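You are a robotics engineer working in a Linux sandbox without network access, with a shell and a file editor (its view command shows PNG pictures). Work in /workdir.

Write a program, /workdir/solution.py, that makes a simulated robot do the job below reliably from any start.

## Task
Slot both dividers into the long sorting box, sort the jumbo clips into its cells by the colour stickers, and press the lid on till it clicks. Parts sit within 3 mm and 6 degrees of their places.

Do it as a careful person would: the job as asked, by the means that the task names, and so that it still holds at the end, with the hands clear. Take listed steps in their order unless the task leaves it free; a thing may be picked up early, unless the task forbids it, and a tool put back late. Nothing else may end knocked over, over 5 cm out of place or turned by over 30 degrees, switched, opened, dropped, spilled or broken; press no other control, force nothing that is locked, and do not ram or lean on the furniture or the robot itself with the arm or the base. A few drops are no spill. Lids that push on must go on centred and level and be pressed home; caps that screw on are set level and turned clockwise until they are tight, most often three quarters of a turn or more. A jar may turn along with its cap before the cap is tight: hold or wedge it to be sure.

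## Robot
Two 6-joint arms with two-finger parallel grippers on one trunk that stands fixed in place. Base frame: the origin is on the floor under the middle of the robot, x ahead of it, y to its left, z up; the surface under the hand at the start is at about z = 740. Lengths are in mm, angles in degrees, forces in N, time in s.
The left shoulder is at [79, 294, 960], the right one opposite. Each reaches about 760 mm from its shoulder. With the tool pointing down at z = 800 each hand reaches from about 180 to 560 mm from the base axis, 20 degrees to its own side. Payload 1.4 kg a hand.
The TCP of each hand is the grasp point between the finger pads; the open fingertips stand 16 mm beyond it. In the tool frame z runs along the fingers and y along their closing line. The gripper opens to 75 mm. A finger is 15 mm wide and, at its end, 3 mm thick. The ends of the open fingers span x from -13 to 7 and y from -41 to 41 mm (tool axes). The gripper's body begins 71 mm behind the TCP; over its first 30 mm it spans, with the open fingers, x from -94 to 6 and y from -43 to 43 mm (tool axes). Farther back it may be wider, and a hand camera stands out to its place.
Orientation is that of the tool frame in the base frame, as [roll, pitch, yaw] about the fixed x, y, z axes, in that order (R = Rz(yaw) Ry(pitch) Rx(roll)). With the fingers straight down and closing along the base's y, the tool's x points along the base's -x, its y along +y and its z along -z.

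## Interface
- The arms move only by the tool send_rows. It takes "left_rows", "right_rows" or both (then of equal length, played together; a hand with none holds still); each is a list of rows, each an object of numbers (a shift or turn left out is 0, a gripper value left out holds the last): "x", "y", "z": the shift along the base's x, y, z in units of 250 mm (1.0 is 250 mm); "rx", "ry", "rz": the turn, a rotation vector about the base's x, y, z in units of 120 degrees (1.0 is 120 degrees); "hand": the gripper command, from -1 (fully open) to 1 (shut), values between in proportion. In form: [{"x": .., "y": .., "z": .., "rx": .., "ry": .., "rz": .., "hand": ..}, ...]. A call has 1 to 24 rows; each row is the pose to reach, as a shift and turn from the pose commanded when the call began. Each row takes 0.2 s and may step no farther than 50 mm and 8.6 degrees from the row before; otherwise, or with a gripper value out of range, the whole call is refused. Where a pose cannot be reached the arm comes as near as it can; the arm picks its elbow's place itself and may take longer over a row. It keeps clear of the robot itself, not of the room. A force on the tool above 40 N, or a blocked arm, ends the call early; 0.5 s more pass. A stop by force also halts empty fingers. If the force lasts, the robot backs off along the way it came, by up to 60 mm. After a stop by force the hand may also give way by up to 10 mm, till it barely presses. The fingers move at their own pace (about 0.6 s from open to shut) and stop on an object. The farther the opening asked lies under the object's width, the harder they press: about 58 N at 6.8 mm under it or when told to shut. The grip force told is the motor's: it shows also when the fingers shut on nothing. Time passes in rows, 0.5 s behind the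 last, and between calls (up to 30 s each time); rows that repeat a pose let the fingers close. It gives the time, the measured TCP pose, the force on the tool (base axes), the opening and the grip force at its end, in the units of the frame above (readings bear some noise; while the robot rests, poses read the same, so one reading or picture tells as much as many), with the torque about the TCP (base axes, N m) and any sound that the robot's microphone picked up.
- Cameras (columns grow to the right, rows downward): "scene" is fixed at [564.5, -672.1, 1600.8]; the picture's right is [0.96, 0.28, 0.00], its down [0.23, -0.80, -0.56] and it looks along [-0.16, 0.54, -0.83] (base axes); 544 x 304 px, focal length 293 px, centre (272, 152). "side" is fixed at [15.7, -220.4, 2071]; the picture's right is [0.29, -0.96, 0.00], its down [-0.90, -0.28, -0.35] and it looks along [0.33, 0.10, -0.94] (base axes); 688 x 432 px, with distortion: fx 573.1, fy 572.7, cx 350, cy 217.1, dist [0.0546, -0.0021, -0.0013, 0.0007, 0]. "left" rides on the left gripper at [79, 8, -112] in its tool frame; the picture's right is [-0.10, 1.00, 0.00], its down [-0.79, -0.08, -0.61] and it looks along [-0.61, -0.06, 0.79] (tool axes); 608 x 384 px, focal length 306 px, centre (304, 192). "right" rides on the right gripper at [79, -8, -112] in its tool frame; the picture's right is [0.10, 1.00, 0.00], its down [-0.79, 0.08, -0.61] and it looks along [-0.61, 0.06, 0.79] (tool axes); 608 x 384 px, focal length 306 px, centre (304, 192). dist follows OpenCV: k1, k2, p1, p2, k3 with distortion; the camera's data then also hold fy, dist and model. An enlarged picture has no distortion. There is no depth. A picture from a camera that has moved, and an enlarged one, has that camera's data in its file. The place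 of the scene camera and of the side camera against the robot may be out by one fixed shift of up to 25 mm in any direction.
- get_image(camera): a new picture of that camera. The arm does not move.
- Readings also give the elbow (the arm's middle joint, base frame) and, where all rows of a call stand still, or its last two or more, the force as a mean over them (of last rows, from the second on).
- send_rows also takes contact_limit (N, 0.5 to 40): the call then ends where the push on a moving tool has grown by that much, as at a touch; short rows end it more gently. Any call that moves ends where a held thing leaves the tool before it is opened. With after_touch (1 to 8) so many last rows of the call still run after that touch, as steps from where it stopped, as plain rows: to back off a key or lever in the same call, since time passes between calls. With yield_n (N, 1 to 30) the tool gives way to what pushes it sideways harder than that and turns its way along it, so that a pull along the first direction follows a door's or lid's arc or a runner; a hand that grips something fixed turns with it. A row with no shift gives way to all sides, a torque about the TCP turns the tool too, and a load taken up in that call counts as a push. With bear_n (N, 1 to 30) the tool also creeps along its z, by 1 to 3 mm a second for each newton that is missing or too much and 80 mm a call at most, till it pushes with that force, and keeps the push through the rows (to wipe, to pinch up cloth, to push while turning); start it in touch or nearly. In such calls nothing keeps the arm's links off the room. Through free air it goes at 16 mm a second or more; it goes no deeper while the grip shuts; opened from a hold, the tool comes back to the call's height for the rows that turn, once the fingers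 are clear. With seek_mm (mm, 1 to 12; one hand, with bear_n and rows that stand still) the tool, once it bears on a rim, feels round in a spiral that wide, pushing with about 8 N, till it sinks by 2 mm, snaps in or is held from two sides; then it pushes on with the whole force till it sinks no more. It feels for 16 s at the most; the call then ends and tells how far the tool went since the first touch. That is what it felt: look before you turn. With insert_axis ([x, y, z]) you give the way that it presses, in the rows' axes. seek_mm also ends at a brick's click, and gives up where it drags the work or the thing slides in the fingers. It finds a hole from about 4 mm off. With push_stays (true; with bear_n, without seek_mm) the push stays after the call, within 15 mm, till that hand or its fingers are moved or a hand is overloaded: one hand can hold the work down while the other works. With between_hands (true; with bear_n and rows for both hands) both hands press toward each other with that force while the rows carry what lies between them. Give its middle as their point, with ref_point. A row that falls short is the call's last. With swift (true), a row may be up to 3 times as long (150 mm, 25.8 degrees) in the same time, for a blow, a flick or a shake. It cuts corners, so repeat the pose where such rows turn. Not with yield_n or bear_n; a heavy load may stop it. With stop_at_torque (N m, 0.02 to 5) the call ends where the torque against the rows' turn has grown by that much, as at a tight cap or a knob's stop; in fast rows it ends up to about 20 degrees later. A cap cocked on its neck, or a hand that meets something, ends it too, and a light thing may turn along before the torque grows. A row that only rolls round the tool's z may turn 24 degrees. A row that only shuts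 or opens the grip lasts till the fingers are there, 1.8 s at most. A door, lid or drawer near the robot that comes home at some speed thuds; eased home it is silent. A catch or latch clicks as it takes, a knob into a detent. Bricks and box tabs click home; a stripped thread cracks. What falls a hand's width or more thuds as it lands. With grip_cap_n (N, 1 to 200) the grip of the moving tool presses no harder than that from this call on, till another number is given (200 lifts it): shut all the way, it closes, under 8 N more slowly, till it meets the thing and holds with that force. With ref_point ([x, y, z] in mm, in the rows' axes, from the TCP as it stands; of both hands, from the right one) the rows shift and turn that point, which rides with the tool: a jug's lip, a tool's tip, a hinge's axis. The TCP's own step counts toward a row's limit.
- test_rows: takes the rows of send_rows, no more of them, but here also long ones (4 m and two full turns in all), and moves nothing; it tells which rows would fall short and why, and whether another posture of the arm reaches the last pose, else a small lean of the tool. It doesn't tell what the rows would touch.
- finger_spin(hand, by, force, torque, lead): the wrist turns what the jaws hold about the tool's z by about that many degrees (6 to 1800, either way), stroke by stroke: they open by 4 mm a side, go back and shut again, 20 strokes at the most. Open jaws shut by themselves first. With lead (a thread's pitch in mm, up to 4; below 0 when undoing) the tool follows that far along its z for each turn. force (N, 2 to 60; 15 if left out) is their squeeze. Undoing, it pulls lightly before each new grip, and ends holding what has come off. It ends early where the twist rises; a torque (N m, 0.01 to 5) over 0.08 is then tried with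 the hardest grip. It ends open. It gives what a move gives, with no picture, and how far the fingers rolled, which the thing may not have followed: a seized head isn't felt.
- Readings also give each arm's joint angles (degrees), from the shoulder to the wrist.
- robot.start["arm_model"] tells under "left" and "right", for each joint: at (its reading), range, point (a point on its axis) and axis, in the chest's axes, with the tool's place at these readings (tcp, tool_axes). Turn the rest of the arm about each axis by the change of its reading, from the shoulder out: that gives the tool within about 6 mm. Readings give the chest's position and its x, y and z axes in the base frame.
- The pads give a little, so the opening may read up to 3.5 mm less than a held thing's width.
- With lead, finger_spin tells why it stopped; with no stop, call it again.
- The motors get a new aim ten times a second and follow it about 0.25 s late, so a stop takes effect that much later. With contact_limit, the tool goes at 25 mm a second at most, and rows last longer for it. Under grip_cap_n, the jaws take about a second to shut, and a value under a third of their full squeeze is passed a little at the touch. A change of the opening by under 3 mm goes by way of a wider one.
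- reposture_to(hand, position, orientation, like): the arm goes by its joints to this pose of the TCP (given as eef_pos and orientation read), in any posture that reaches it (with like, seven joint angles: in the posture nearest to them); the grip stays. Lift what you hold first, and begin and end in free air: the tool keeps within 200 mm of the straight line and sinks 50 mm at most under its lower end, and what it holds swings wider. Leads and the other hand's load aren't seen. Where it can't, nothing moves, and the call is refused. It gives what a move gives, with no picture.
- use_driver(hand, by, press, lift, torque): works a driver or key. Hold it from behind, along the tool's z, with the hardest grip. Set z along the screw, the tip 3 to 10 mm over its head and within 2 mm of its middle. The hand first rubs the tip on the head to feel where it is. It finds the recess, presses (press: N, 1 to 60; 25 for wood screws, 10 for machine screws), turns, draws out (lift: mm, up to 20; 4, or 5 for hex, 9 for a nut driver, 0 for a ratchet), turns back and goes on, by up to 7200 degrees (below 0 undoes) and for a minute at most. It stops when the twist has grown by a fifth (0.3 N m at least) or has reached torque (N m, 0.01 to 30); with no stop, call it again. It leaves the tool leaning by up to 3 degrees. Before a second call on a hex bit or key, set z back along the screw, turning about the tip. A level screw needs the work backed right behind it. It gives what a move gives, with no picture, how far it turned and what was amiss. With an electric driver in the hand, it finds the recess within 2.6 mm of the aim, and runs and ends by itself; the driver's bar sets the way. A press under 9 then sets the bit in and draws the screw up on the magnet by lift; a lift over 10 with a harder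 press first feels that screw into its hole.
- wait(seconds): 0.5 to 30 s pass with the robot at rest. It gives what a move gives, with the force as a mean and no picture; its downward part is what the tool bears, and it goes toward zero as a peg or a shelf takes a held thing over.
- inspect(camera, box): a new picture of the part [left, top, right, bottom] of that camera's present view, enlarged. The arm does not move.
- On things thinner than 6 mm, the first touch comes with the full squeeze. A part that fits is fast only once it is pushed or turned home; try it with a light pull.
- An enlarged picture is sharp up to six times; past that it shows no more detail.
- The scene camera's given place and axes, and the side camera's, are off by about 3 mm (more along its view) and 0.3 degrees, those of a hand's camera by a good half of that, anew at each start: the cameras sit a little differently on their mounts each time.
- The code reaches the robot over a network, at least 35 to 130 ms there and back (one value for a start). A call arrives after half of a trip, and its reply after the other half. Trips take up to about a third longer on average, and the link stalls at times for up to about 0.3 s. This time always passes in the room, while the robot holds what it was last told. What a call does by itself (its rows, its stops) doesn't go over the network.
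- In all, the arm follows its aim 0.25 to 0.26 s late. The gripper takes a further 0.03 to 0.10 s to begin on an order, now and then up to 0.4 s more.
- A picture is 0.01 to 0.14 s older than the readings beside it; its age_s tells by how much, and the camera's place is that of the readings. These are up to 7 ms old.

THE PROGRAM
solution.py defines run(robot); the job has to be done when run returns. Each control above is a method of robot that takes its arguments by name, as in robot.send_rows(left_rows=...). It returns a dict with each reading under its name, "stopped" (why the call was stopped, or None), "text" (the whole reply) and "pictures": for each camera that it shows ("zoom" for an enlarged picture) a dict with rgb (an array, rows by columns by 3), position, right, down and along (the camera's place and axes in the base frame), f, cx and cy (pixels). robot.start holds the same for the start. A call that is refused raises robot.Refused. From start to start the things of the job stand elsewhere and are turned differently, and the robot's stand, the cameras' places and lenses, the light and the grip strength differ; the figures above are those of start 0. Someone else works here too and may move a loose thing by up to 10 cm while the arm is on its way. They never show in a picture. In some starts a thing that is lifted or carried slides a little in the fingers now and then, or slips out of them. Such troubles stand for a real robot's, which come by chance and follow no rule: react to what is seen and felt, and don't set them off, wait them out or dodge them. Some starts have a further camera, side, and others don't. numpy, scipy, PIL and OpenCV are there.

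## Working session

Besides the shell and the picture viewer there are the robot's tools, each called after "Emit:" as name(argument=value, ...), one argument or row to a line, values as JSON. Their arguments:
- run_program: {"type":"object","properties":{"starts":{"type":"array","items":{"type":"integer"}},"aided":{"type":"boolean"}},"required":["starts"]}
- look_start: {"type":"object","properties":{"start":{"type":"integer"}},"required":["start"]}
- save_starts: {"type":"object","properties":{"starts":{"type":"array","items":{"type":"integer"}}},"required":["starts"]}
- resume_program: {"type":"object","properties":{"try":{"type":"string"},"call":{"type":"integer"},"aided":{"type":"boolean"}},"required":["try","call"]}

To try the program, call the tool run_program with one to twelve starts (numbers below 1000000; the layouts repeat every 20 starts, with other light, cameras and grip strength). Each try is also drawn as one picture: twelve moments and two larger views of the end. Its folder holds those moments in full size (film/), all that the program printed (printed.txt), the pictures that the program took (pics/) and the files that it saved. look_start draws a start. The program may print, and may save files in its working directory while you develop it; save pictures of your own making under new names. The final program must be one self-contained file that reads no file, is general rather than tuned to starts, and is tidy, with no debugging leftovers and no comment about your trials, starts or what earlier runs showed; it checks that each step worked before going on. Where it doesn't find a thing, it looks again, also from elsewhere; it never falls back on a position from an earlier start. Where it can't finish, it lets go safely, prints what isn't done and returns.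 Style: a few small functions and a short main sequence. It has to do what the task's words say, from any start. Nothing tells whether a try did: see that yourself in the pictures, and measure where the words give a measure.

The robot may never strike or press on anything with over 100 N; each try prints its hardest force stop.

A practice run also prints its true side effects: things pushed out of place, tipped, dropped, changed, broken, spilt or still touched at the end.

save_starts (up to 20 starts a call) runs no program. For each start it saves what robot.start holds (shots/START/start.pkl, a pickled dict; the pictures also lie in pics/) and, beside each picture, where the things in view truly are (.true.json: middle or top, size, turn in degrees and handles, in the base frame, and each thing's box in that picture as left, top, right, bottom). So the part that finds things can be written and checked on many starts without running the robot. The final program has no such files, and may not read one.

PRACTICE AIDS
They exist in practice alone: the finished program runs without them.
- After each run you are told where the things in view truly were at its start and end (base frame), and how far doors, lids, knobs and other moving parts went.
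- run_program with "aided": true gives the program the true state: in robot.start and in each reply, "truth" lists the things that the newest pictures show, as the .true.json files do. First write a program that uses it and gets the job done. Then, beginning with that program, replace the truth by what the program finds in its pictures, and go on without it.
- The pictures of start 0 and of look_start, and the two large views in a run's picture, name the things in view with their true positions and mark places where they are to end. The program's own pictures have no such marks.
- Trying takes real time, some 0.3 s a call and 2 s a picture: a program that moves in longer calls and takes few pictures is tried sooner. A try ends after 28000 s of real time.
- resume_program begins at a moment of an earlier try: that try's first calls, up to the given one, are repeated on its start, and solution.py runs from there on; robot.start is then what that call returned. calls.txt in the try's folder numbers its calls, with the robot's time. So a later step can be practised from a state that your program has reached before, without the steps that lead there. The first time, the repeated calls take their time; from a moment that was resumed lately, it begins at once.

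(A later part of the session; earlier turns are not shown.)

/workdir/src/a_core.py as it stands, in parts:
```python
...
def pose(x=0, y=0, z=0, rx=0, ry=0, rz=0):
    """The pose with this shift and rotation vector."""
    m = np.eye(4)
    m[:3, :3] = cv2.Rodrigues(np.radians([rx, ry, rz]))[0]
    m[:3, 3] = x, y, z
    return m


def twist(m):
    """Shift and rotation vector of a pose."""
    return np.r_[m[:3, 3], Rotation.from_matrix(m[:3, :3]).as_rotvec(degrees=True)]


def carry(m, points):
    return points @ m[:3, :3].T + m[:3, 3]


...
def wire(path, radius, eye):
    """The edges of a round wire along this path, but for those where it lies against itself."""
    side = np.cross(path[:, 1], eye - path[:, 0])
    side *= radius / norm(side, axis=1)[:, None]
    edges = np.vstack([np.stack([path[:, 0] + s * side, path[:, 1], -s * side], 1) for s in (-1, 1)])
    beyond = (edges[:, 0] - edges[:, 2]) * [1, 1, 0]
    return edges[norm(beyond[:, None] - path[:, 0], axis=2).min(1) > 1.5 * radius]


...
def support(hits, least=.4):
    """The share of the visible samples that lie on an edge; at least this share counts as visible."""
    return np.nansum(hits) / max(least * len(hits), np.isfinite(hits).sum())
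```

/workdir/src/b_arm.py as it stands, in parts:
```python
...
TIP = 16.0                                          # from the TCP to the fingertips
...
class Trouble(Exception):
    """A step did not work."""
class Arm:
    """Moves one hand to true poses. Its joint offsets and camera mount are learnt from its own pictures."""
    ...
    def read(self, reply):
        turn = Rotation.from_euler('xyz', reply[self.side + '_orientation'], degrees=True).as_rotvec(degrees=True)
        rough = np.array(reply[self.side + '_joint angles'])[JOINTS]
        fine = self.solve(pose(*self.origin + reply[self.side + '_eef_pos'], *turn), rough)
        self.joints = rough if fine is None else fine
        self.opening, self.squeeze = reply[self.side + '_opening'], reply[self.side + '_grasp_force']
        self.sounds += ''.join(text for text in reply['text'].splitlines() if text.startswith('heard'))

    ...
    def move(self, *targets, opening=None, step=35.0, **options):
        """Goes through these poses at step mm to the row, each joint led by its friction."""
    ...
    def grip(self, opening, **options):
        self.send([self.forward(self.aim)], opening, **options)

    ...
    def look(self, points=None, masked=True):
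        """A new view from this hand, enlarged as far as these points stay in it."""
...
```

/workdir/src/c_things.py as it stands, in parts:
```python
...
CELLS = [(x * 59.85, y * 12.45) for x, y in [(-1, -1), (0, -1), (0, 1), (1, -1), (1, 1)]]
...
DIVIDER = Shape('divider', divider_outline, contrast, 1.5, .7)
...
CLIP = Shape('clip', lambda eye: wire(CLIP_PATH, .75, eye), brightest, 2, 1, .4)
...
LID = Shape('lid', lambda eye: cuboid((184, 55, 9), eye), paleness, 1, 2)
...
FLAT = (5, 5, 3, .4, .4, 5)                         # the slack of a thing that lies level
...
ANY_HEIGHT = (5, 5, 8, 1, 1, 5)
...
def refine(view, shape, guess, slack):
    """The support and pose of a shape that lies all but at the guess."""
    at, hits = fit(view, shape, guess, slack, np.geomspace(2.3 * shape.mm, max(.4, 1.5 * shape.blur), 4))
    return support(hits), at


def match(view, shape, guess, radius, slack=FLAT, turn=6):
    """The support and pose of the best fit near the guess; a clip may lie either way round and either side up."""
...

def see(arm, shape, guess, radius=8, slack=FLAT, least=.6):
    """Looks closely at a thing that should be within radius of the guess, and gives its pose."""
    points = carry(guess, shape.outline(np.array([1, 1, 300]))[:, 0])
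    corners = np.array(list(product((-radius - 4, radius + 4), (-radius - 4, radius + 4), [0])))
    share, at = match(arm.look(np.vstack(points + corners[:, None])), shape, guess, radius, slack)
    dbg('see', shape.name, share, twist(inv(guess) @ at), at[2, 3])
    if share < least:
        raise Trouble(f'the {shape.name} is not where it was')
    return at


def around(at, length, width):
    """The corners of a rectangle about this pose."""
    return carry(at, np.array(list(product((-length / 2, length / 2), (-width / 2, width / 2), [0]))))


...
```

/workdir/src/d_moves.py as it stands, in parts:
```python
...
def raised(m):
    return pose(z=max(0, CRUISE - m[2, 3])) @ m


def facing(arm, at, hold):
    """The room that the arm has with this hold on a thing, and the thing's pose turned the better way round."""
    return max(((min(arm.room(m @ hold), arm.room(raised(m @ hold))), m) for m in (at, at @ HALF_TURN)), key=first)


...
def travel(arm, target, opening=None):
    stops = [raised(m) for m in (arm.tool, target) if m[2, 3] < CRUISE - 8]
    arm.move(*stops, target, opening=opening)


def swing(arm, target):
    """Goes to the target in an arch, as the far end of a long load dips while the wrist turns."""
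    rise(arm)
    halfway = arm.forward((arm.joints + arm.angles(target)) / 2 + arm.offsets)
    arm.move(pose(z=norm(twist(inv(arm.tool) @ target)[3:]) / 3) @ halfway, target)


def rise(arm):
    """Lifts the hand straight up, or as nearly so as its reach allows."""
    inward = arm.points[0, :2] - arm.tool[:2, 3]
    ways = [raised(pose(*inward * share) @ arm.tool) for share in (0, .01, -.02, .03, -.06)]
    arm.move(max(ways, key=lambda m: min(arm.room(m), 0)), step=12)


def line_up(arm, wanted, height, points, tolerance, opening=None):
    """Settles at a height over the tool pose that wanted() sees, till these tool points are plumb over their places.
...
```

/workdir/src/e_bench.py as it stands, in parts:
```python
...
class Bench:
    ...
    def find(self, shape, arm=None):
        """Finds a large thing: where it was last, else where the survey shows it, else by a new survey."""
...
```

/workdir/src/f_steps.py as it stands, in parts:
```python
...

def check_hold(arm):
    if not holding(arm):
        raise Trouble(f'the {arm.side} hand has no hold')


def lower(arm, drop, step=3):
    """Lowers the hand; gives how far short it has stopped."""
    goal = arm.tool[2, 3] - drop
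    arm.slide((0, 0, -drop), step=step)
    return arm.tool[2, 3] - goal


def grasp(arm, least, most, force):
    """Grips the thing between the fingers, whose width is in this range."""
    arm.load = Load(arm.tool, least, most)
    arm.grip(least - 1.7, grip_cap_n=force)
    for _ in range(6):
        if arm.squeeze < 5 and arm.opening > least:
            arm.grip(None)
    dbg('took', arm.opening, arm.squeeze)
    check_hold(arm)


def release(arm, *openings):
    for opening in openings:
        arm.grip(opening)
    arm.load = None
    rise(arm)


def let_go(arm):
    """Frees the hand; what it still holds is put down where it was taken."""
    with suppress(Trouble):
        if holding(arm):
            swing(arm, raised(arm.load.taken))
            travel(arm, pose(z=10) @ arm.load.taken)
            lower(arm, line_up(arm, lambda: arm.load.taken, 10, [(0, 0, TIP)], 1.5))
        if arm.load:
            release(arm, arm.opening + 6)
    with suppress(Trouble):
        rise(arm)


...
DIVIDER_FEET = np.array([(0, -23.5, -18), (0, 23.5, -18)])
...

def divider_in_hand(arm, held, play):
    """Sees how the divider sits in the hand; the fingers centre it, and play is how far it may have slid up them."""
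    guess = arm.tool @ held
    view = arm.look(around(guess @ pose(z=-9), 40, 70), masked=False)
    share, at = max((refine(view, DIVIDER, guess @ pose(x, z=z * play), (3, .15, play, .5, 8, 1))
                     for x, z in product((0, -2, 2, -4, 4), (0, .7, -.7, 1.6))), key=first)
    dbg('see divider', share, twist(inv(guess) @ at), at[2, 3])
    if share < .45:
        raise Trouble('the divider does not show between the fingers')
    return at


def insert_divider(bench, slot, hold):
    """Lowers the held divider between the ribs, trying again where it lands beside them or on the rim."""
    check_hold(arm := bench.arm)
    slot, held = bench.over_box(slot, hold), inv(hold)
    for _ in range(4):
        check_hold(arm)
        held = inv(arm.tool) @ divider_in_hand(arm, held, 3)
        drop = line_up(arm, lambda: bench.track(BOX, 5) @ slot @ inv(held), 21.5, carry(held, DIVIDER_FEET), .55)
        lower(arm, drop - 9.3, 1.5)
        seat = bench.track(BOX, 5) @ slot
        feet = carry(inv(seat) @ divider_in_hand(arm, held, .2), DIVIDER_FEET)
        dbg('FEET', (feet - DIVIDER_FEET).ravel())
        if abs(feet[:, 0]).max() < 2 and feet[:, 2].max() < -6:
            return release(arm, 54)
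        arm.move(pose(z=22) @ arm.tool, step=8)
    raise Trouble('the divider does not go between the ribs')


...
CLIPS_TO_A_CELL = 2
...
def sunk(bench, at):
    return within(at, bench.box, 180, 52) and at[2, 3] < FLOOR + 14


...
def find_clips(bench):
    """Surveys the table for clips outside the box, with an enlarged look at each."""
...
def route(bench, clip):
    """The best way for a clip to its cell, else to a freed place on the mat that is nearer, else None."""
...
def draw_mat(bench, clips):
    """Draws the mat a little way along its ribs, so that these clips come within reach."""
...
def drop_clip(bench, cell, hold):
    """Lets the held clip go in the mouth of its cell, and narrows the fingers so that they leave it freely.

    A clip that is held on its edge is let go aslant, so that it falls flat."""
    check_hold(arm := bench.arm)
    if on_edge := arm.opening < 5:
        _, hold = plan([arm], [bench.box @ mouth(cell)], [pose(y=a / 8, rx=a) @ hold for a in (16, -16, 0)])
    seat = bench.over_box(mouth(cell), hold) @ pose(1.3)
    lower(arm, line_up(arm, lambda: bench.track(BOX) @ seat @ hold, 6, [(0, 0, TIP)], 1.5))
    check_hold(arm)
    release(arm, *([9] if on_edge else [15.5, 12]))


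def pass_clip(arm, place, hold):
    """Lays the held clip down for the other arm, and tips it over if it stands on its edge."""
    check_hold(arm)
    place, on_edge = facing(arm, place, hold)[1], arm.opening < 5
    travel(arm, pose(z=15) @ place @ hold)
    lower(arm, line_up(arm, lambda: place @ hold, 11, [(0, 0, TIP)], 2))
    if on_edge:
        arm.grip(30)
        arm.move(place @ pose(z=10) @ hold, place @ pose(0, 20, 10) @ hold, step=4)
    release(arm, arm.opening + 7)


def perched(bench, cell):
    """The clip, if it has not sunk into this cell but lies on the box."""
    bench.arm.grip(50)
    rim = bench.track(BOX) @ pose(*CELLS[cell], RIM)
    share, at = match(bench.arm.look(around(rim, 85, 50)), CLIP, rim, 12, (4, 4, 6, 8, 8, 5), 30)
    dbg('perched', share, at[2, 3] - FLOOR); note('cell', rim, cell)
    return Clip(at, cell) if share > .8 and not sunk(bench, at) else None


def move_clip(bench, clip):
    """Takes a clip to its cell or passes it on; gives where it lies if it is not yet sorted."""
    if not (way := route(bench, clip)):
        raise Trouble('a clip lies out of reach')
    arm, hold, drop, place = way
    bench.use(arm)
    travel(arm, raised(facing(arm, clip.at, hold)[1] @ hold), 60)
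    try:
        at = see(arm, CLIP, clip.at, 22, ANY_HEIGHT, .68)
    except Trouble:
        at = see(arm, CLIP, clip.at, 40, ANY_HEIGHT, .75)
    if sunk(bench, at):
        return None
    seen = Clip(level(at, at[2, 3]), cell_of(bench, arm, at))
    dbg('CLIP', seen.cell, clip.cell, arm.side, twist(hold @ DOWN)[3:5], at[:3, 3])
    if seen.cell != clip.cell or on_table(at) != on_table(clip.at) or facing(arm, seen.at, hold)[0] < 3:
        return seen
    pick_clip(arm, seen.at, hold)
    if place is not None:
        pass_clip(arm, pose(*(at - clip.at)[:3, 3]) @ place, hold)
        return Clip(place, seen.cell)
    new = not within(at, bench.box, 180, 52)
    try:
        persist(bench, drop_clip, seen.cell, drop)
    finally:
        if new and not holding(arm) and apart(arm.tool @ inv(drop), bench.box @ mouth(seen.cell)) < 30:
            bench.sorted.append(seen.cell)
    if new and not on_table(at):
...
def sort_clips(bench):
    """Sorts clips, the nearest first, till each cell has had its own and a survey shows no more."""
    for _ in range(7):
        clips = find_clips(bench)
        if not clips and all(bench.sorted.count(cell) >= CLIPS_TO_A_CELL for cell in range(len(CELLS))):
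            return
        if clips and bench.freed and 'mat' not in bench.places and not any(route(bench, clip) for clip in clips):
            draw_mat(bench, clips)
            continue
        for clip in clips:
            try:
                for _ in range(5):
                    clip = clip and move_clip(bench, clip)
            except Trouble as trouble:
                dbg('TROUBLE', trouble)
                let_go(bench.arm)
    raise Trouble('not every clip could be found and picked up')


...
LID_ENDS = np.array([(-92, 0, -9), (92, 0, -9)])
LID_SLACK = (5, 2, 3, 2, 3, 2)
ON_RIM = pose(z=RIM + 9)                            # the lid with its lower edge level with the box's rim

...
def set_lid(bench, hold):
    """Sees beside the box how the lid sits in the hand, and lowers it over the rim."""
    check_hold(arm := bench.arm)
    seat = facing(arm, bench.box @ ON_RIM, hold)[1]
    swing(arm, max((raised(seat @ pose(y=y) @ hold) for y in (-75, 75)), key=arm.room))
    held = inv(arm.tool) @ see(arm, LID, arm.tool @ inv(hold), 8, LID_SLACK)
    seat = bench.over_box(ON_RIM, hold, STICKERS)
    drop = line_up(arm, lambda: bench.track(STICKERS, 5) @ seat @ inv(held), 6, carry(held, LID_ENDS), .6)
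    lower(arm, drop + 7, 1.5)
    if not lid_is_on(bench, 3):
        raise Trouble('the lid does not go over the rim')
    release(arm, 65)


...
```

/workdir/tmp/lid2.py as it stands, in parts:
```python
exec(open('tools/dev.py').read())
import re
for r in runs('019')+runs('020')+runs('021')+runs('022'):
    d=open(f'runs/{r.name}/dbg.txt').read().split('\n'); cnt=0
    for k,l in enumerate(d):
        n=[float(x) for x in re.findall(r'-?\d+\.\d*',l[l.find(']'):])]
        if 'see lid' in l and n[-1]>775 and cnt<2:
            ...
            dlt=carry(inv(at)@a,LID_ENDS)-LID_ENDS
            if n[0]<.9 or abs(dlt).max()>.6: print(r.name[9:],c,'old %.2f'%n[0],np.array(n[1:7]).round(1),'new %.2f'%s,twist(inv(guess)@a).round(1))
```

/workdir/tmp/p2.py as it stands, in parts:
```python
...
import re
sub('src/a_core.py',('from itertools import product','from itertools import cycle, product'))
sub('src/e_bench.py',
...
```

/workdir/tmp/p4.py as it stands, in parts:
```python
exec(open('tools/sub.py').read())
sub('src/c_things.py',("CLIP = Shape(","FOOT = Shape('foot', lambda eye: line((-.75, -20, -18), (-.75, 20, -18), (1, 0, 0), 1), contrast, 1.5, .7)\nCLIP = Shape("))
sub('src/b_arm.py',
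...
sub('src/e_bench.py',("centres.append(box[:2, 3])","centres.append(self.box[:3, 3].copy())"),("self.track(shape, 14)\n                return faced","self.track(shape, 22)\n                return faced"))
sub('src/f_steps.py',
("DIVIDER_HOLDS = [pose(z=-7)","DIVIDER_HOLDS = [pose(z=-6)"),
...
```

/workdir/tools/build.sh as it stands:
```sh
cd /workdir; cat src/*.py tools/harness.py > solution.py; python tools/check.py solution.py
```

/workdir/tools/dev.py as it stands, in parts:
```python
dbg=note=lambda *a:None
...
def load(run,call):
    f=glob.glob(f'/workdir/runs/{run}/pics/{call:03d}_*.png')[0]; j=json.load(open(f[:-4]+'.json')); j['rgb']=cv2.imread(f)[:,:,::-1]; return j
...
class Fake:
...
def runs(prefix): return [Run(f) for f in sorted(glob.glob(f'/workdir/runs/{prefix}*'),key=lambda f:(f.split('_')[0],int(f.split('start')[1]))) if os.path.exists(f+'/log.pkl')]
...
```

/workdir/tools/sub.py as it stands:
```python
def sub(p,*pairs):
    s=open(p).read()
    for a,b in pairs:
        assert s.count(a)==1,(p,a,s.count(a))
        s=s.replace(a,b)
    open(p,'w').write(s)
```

```bash
cd /workdir && python - <<'E'
exec(open('tools/sub.py').read())
sub('src/a_core.py',
("""    beyond = (edges[:, 0] - edges[:, 2]) * [1, 1, 0]
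""","""    outward = -edges[:, 2] * [1, 1, 0]
    beyond = edges[:, 0] + edges[:, 2] + 2 * radius * outward / (norm(outward, axis=1)[:, None] + 1e-9)
"""))
sub('src/c_things.py',
('''def see(arm, shape, guess, radius=8, slack=FLAT, least=.6):
    """Looks closely at a thing that should be within radius of the guess, and gives its pose."""
    points = carry(guess, shape.outline(np.array([1, 1, 300]))[:, 0])
    corners = np.array(list(product((-radius - 4, radius + 4), (-radius - 4, radius + 4), [0])))
    share, at = match(arm.look(np.vstack(points + corners[:, None])), shape''',
'''def extent(shape, at, margin):
    """Points that span a thing and a margin round it."""
    points = carry(at, shape.outline(np.array([1, 1, 300]))[:, 0])
    return np.vstack(points + around(pose(), 2 * margin, 2 * margin)[:, None])


def see(arm, shape, guess, radius=8, slack=FLAT, least=.6):
    """Looks closely at a thing that should be within radius of the guess, and gives its pose."""
    share, at = match(arm.look(extent(shape, guess, radius + 4)), shape'''),
('''def around(at, length, width):''','''def see_in_hand(arm, shape, held, slack, least):
    """A thing's pose in the tool frame: the fingers centre it, but it may have slid or tipped between them."""
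    def merit(found):
        return found[0] - norm(extent(shape, found[1], 0) - extent(shape, arm.tool @ held, 0), axis=1).mean() / 50

    view = arm.look(extent(shape, arm.tool @ held, 12), masked=shape is LID)
    slips = [pose(x, 0, TIP + z * slack[2], ry=tip) @ pose(z=-TIP)
             for x, z, tip in product(range(-4, 5, 2), (-1.5, -.7, 0, .8), range(-12, 13, 4))]
    share, at = max((refine(view, shape, arm.tool @ slip @ held, slack) for slip in slips), key=merit)
    dbg('see', shape.name, share, twist(inv(arm.tool @ held) @ at), at[2, 3])
    if share < least:
        raise Trouble(f'the {shape.name} does not show between the fingers')
    return inv(arm.tool) @ at


def around(at, length, width):'''))
s=open('src/f_steps.py').read(); a=s.index('def divider_in_hand'); b=s.index('def insert_divider'); c=s.index('def pass_clip'); d=s.index('def perched')
open('src/f_steps.py','w').write(s[:a]+s[b:c]+s[d:])
sub('src/f_steps.py',
("inv(arm.tool) @ divider_in_hand(arm, held, 3)","see_in_hand(arm, DIVIDER, held, (3, .15, 3, .5, 8, 1), .6)"),
("inv(seat) @ divider_in_hand(arm, held, .2)","inv(seat) @ arm.tool @ see_in_hand(arm, DIVIDER, held, (2, .15, .2, .3, 8, 1), .3)"),
("inv(arm.tool) @ see(arm, LID, arm.tool @ inv(hold), 8, LID_SLACK)","see_in_hand(arm, LID, inv(hold), (3, .3, 3, .7, 3, 1), .6)"),
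("LID_SLACK = (5, 2, 3, 2, 3, 2)\n",""),
("""    arm.grip(least - 1.7, grip_cap_n=force)
""","""    with suppress(Trouble):                         # a clip that rolls onto its edge ends the call
        arm.grip(least - 1.7, grip_cap_n=force)
"""),
('''def let_go(arm):''','''def put_down(arm, place):
    """Lets the load go with the hand at this pose; a clip that stands on its edge is tipped over."""
    swing(arm, raised(place))
    travel(arm, pose(z=15) @ place)
    lower(arm, 3 + line_up(arm, lambda: place, 10, [(0, 0, TIP)], 1.8))
    if on_edge(arm):
        arm.grip(30)
        arm.move(pose(z=6) @ place, pose(*20 * place[:2, 1], 6) @ place, step=4)
    release(arm, arm.opening + 7)


def let_go(arm):'''),
('''def check_hold(arm):''','''def on_edge(arm):
    return arm.opening < 5


def check_hold(arm):'''),
("""            swing(arm, raised(arm.load.taken))
            travel(arm, pose(z=10) @ arm.load.taken)
            lower(arm, line_up(arm, lambda: arm.load.taken, 10, [(0, 0, TIP)], 1.5))
        if arm.load:
            release(arm, arm.opening + 6)
    with suppress(Trouble):
        rise(arm)
""","""            put_down(arm, arm.load.taken)
    with suppress(Trouble):
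        release(arm, arm.opening + 6 * bool(arm.load))
"""),
("if on_edge := arm.opening < 5:","if on_edge(arm):"),
("if on_edge else","if on_edge(arm) else"),
("pass_clip(arm, pose(*(at - clip.at)[:3, 3]) @ place, hold)","put_down(arm, facing(arm, pose(*(at - clip.at)[:3, 3]) @ place, hold)[1] @ pose(z=4) @ hold)"),
("""    try:
        at = see(arm, CLIP, clip.at, 22, ANY_HEIGHT, .68)
    except Trouble:
        at = see(arm, CLIP, clip.at, 40, ANY_HEIGHT, .75)
    if sunk(bench, at):
""","""    if (at := clip_near(arm, clip.at)) is None or sunk(bench, at):
"""),
('''def move_clip(bench, clip):''','''def clip_near(arm, guess):
    for radius, least in ((22, .68), (40, .75)):
        with suppress(Trouble):
            return see(arm, CLIP, guess, radius, ANY_HEIGHT, least)
    return None


def move_clip(bench, clip):'''),
("""        clips = find_clips(bench)
        if not clips and all(bench.sorted.count(cell) >= CLIPS_TO_A_CELL for cell in range(len(CELLS))):
            return
        if clips and bench.freed and 'mat' not in bench.places and not any(route(bench, clip) for clip in clips):
            draw_mat(bench, clips)
            continue
        for clip in clips:
            try:
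                for _ in range(5):
                    clip = clip and move_clip(bench, clip)
            except Trouble as trouble:
                dbg('TROUBLE', trouble)
                let_go(bench.arm)
""","""        clips, done = find_clips(bench), all(bench.sorted.count(cell) >= CLIPS_TO_A_CELL for cell in range(len(CELLS)))
        stuck = clips and not done and not any(route(bench, clip) for clip in clips)
        if stuck and bench.freed and 'mat' not in bench.places:
            draw_mat(bench, clips)
            continue
        for clip in clips:
            try:
                for _ in range(5):
                    clip = clip and move_clip(bench, clip)
            except Trouble as trouble:
                dbg('TROUBLE', trouble)
                let_go(bench.arm)
            done = done and not clip
        if done:
            return
"""),
("""    if not (way := route(bench, clip)):
        raise Trouble('a clip lies out of reach')
""","""    if not (way := route(bench, clip)):
        return None
"""),
('"""Takes a clip to its cell or passes it on; gives where it lies if it is not yet sorted."""','"""Takes a clip to its cell or passes it on, if it is there and in reach; gives where it needs another move."""'))
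E
sh tools/build.sh; cat > tmp/ih.py <<'E'
exec(open('tools/dev.py').read())
import re,time
class A: pass
for r in (runs('019')+runs('020')+runs('021')+runs('022'))[int(sys.argv[1])::2]:
    d=open(f'runs/{r.name}/dbg.txt').read().split('\n'); fresh=False
    for k,l in enumerate(d):
        n=[float(x) for x in re.findall(r'-?\d+\.\d*',l[l.find(']'):])]
        if 'took 4' in l or 'took 5' in l: fresh=True
        if fresh and ('see divider' in l or 'see lid' in l and n[-1]>775):
            fresh=False; c=int(l[1:l.find(']')]); v=r.view(c); sh=LID if 'lid' in l else DIVIDER
            F=[f for f in r.fits if f[0]==c and f[1]==sh.name]; at=max(F,key=lambda f:support(f[3].astype(float)))[4]
            guess=at@inv(pose(*n[1:7])); a=A(); a.tool=v.camera@inv(Arm(Fake(0),r.log[c][1]['camera']).mount); a.look=lambda *x,**k:v; o=[]; dbg=lambda *x:o.append(x); t0=time.time()
            see_in_hand(a,sh,inv(a.tool)@guess,(3,.3,3,.7,3,1) if sh is LID else (3,.15,3,.5,8,1),0)
            P=LID_ENDS if sh is LID else DIVIDER_FEET; dl=carry(inv(at)@guess@pose(*o[0][3]),P)-P
            if abs(dl).max()>.7: print(r.name[9:],c,sh.name,'old %.2f'%n[0],np.array(n[1:7]).round(1),'new %.2f'%o[0][2],o[0][3].round(1),dl[0].round(1),'%.1fs'%(time.time()-t0))
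E
(python tmp/ih.py 0 > tmp/o0 & python tmp/ih.py 1 > tmp/o1; wait); cat tmp/o0 tmp/o1 | sed 's/  */ /g'
```

```text
unused ['_sys']
141 69 divider old 0.92 [-0.3 -0.2 2.4 -0.2 -1.2 0.2] new 0.97 [ 0.2 -0. 1.6 -0.2 -0.9 0.2] [ 0.4 0.2 -0.7] 1.6s
161 69 divider old 0.96 [-1.8 -0.2 1.4 0.1 -1.1 0. ] new 0.96 [-3. -0.1 0.8 -0.1 -6.4 -0.2] [ 0.3 0. -0.5] 1.7s
161 111 divider old 0.96 [-1.9 -0.2 2.7 0.4 -0.9 0.4] new 0.99 [-2.9 -0.1 2. -0.2 -5.2 0. ] [ 0.2 -0. -0.3] 1.7s
166 68 divider old 0.85 [ 5.2 1.5 -1.4 1.1 1.9 0.9] new 0.95 [-1.3 0. 3.7 0.2 -5.3 0.1] [-4.7 -1.6 5.4] 1.7s
166 100 divider old 0.81 [-1.1 -0.4 2.4 0.9 -1. 0.2] new 0.88 [-0.9 -0.1 2. -0.1 -0.9 -0.4] [-0. 0.1 0.1] 1.7s
171 105 divider old 0.99 [-0.3 -0.1 1.5 -0.3 -1.6 -0.2] new 0.99 [-1.2 -0.1 0.7 -0.3 -6. -0.2] [ 0.4 0. -0.7] 1.7s
178 100 divider old 0.97 [-0.3 0.1 3. -0.4 -1.6 -0.2] new 0.98 [-1.5 0. 2.2 -0. -6.7 0. ] [ 0.5 0. -0.8] 1.8s
180 70 divider old 0.99 [-1.8 -0.1 1.4 -0.2 -1.5 0. ] new 1.00 [-2.7 -0.1 0.7 -0.3 -5.5 -0. ] [ 0.4 -0. -0.7] 1.8s
180 106 divider old 0.94 [-0.4 -0. 1. -0.1 -1.7 0. ] new 0.94 [ 0.1 0.1 0.2 0.1 -1.4 0.2] [ 0.5 0.2 -0.9] 1.8s
180 560 lid old 0.70 [-0.2 -0.2 0.7 -0.2 0.4 -0.6] new 0.78 [ 3.7 -0.4 1. -0.6 -0.5 -0.6] [ 4.1 -0.2 -1.3] 2.7s
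206 69 divider old 0.93 [ 0.9 -0.1 2.5 -0.1 -1.3 -0.1] new 0.96 [ 1.8 0. 1.6 0.3 -0.8 0.3] [ 0.9 0.3 -1.1] 1.9s
206 539 lid old 0.57 [ 0.6 -2.5 4. -4.1 2.9 -1.8] new 0.94 [ 0.8 -0.1 -3.7 -0.3 7.4 0. ] [ 0.1 -0.1 -0.3] 3.2s
142 103 divider old 0.92 [-0.9 -0.2 1.1 0.3 -0.5 0.2] new 0.93 [-1.9 -0. 0.4 -0.1 -4.6 0. ] [ 0.3 -0. -0.4] 1.6s
146 68 divider old 0.78 [ 3.7 -0.4 -0.1 -1.7 1.4 -1.5] new 0.97 [-1.4 0. 3. 0.1 -6.8 -0.1] [-2. 0.8 2.5] 1.8s
154 99 divider old 0.92 [-0.9 -0.2 2.5 -0.4 -1.7 0.4] new 0.98 [-1.9 -0.1 1.7 -0.5 -6.1 0.3] [ 0.3 -0. -0.6] 1.7s
169 102 divider old 0.94 [ 0.3 -0.1 1.8 0.3 -0.4 0.4] new 0.96 [-0.9 0. 1. 0. -5.7 0.2] [ 0.4 -0. -0.6] 1.8s
175 68 divider old 0.94 [ 0. 0.1 2.5 -0.7 0.2 -0.2] new 0.93 [-0.7 -0.1 1.7 -0.1 -3.8 0.1] [ 0.6 0.1 -1. ] 1.8s
179 69 divider old 0.95 [-0. -0.2 2.6 -0.5 -1.5 0. ] new 0.91 [-0.2 -0. 0.6 -0.1 -5.5 0.2] [ 1.2 0.4 -2.1] 1.9s
192 99 divider old 0.97 [ 0.2 -0.1 3.3 -0.2 -1.4 -0.1] new 0.98 [-0.3 -0. 1.8 -0. -5.6 0.1] [ 0.9 0.2 -1.6] 1.9s
197 70 divider old 0.98 [ 0.5 -0. 3. 0.2 -0.1 0.2] new 0.98 [-0.5 0. 1.8 0. -4.4 0.1] [ 0.4 -0. -1. ] 1.9s
202 71 divider old 0.97 [-0.5 0. 2.6 0.1 0.8 0.1] new 0.96 [-1.5 0. 1.6 -0. -4.3 0.1] [ 0.5 -0. -0.8] 2.0s
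207 69 divider old 0.89 [-0. -0.1 4.4 -0.3 -2.1 -0.1] new 0.95 [ 1.2 -0.1 2.7 -0.2 -1.6 -0. ] [ 1. 0. -1.9] 1.9s
214 68 divider old 0.97 [-0.3 -0. 2.1 0.1 -1. -0. ] new 0.97 [-1.2 -0. 1.4 -0.1 -5.2 -0.1] [ 0.4 -0. -0.6] 2.1s
214 99 divider old 0.92 [-0.5 -0.2 0.9 -0.7 -1.2 0.3] new 0.96 [-1.4 -0.2 -0. -0.5 -5.4 0.3] [ 0.5 0. -0.9] 2.0s
```

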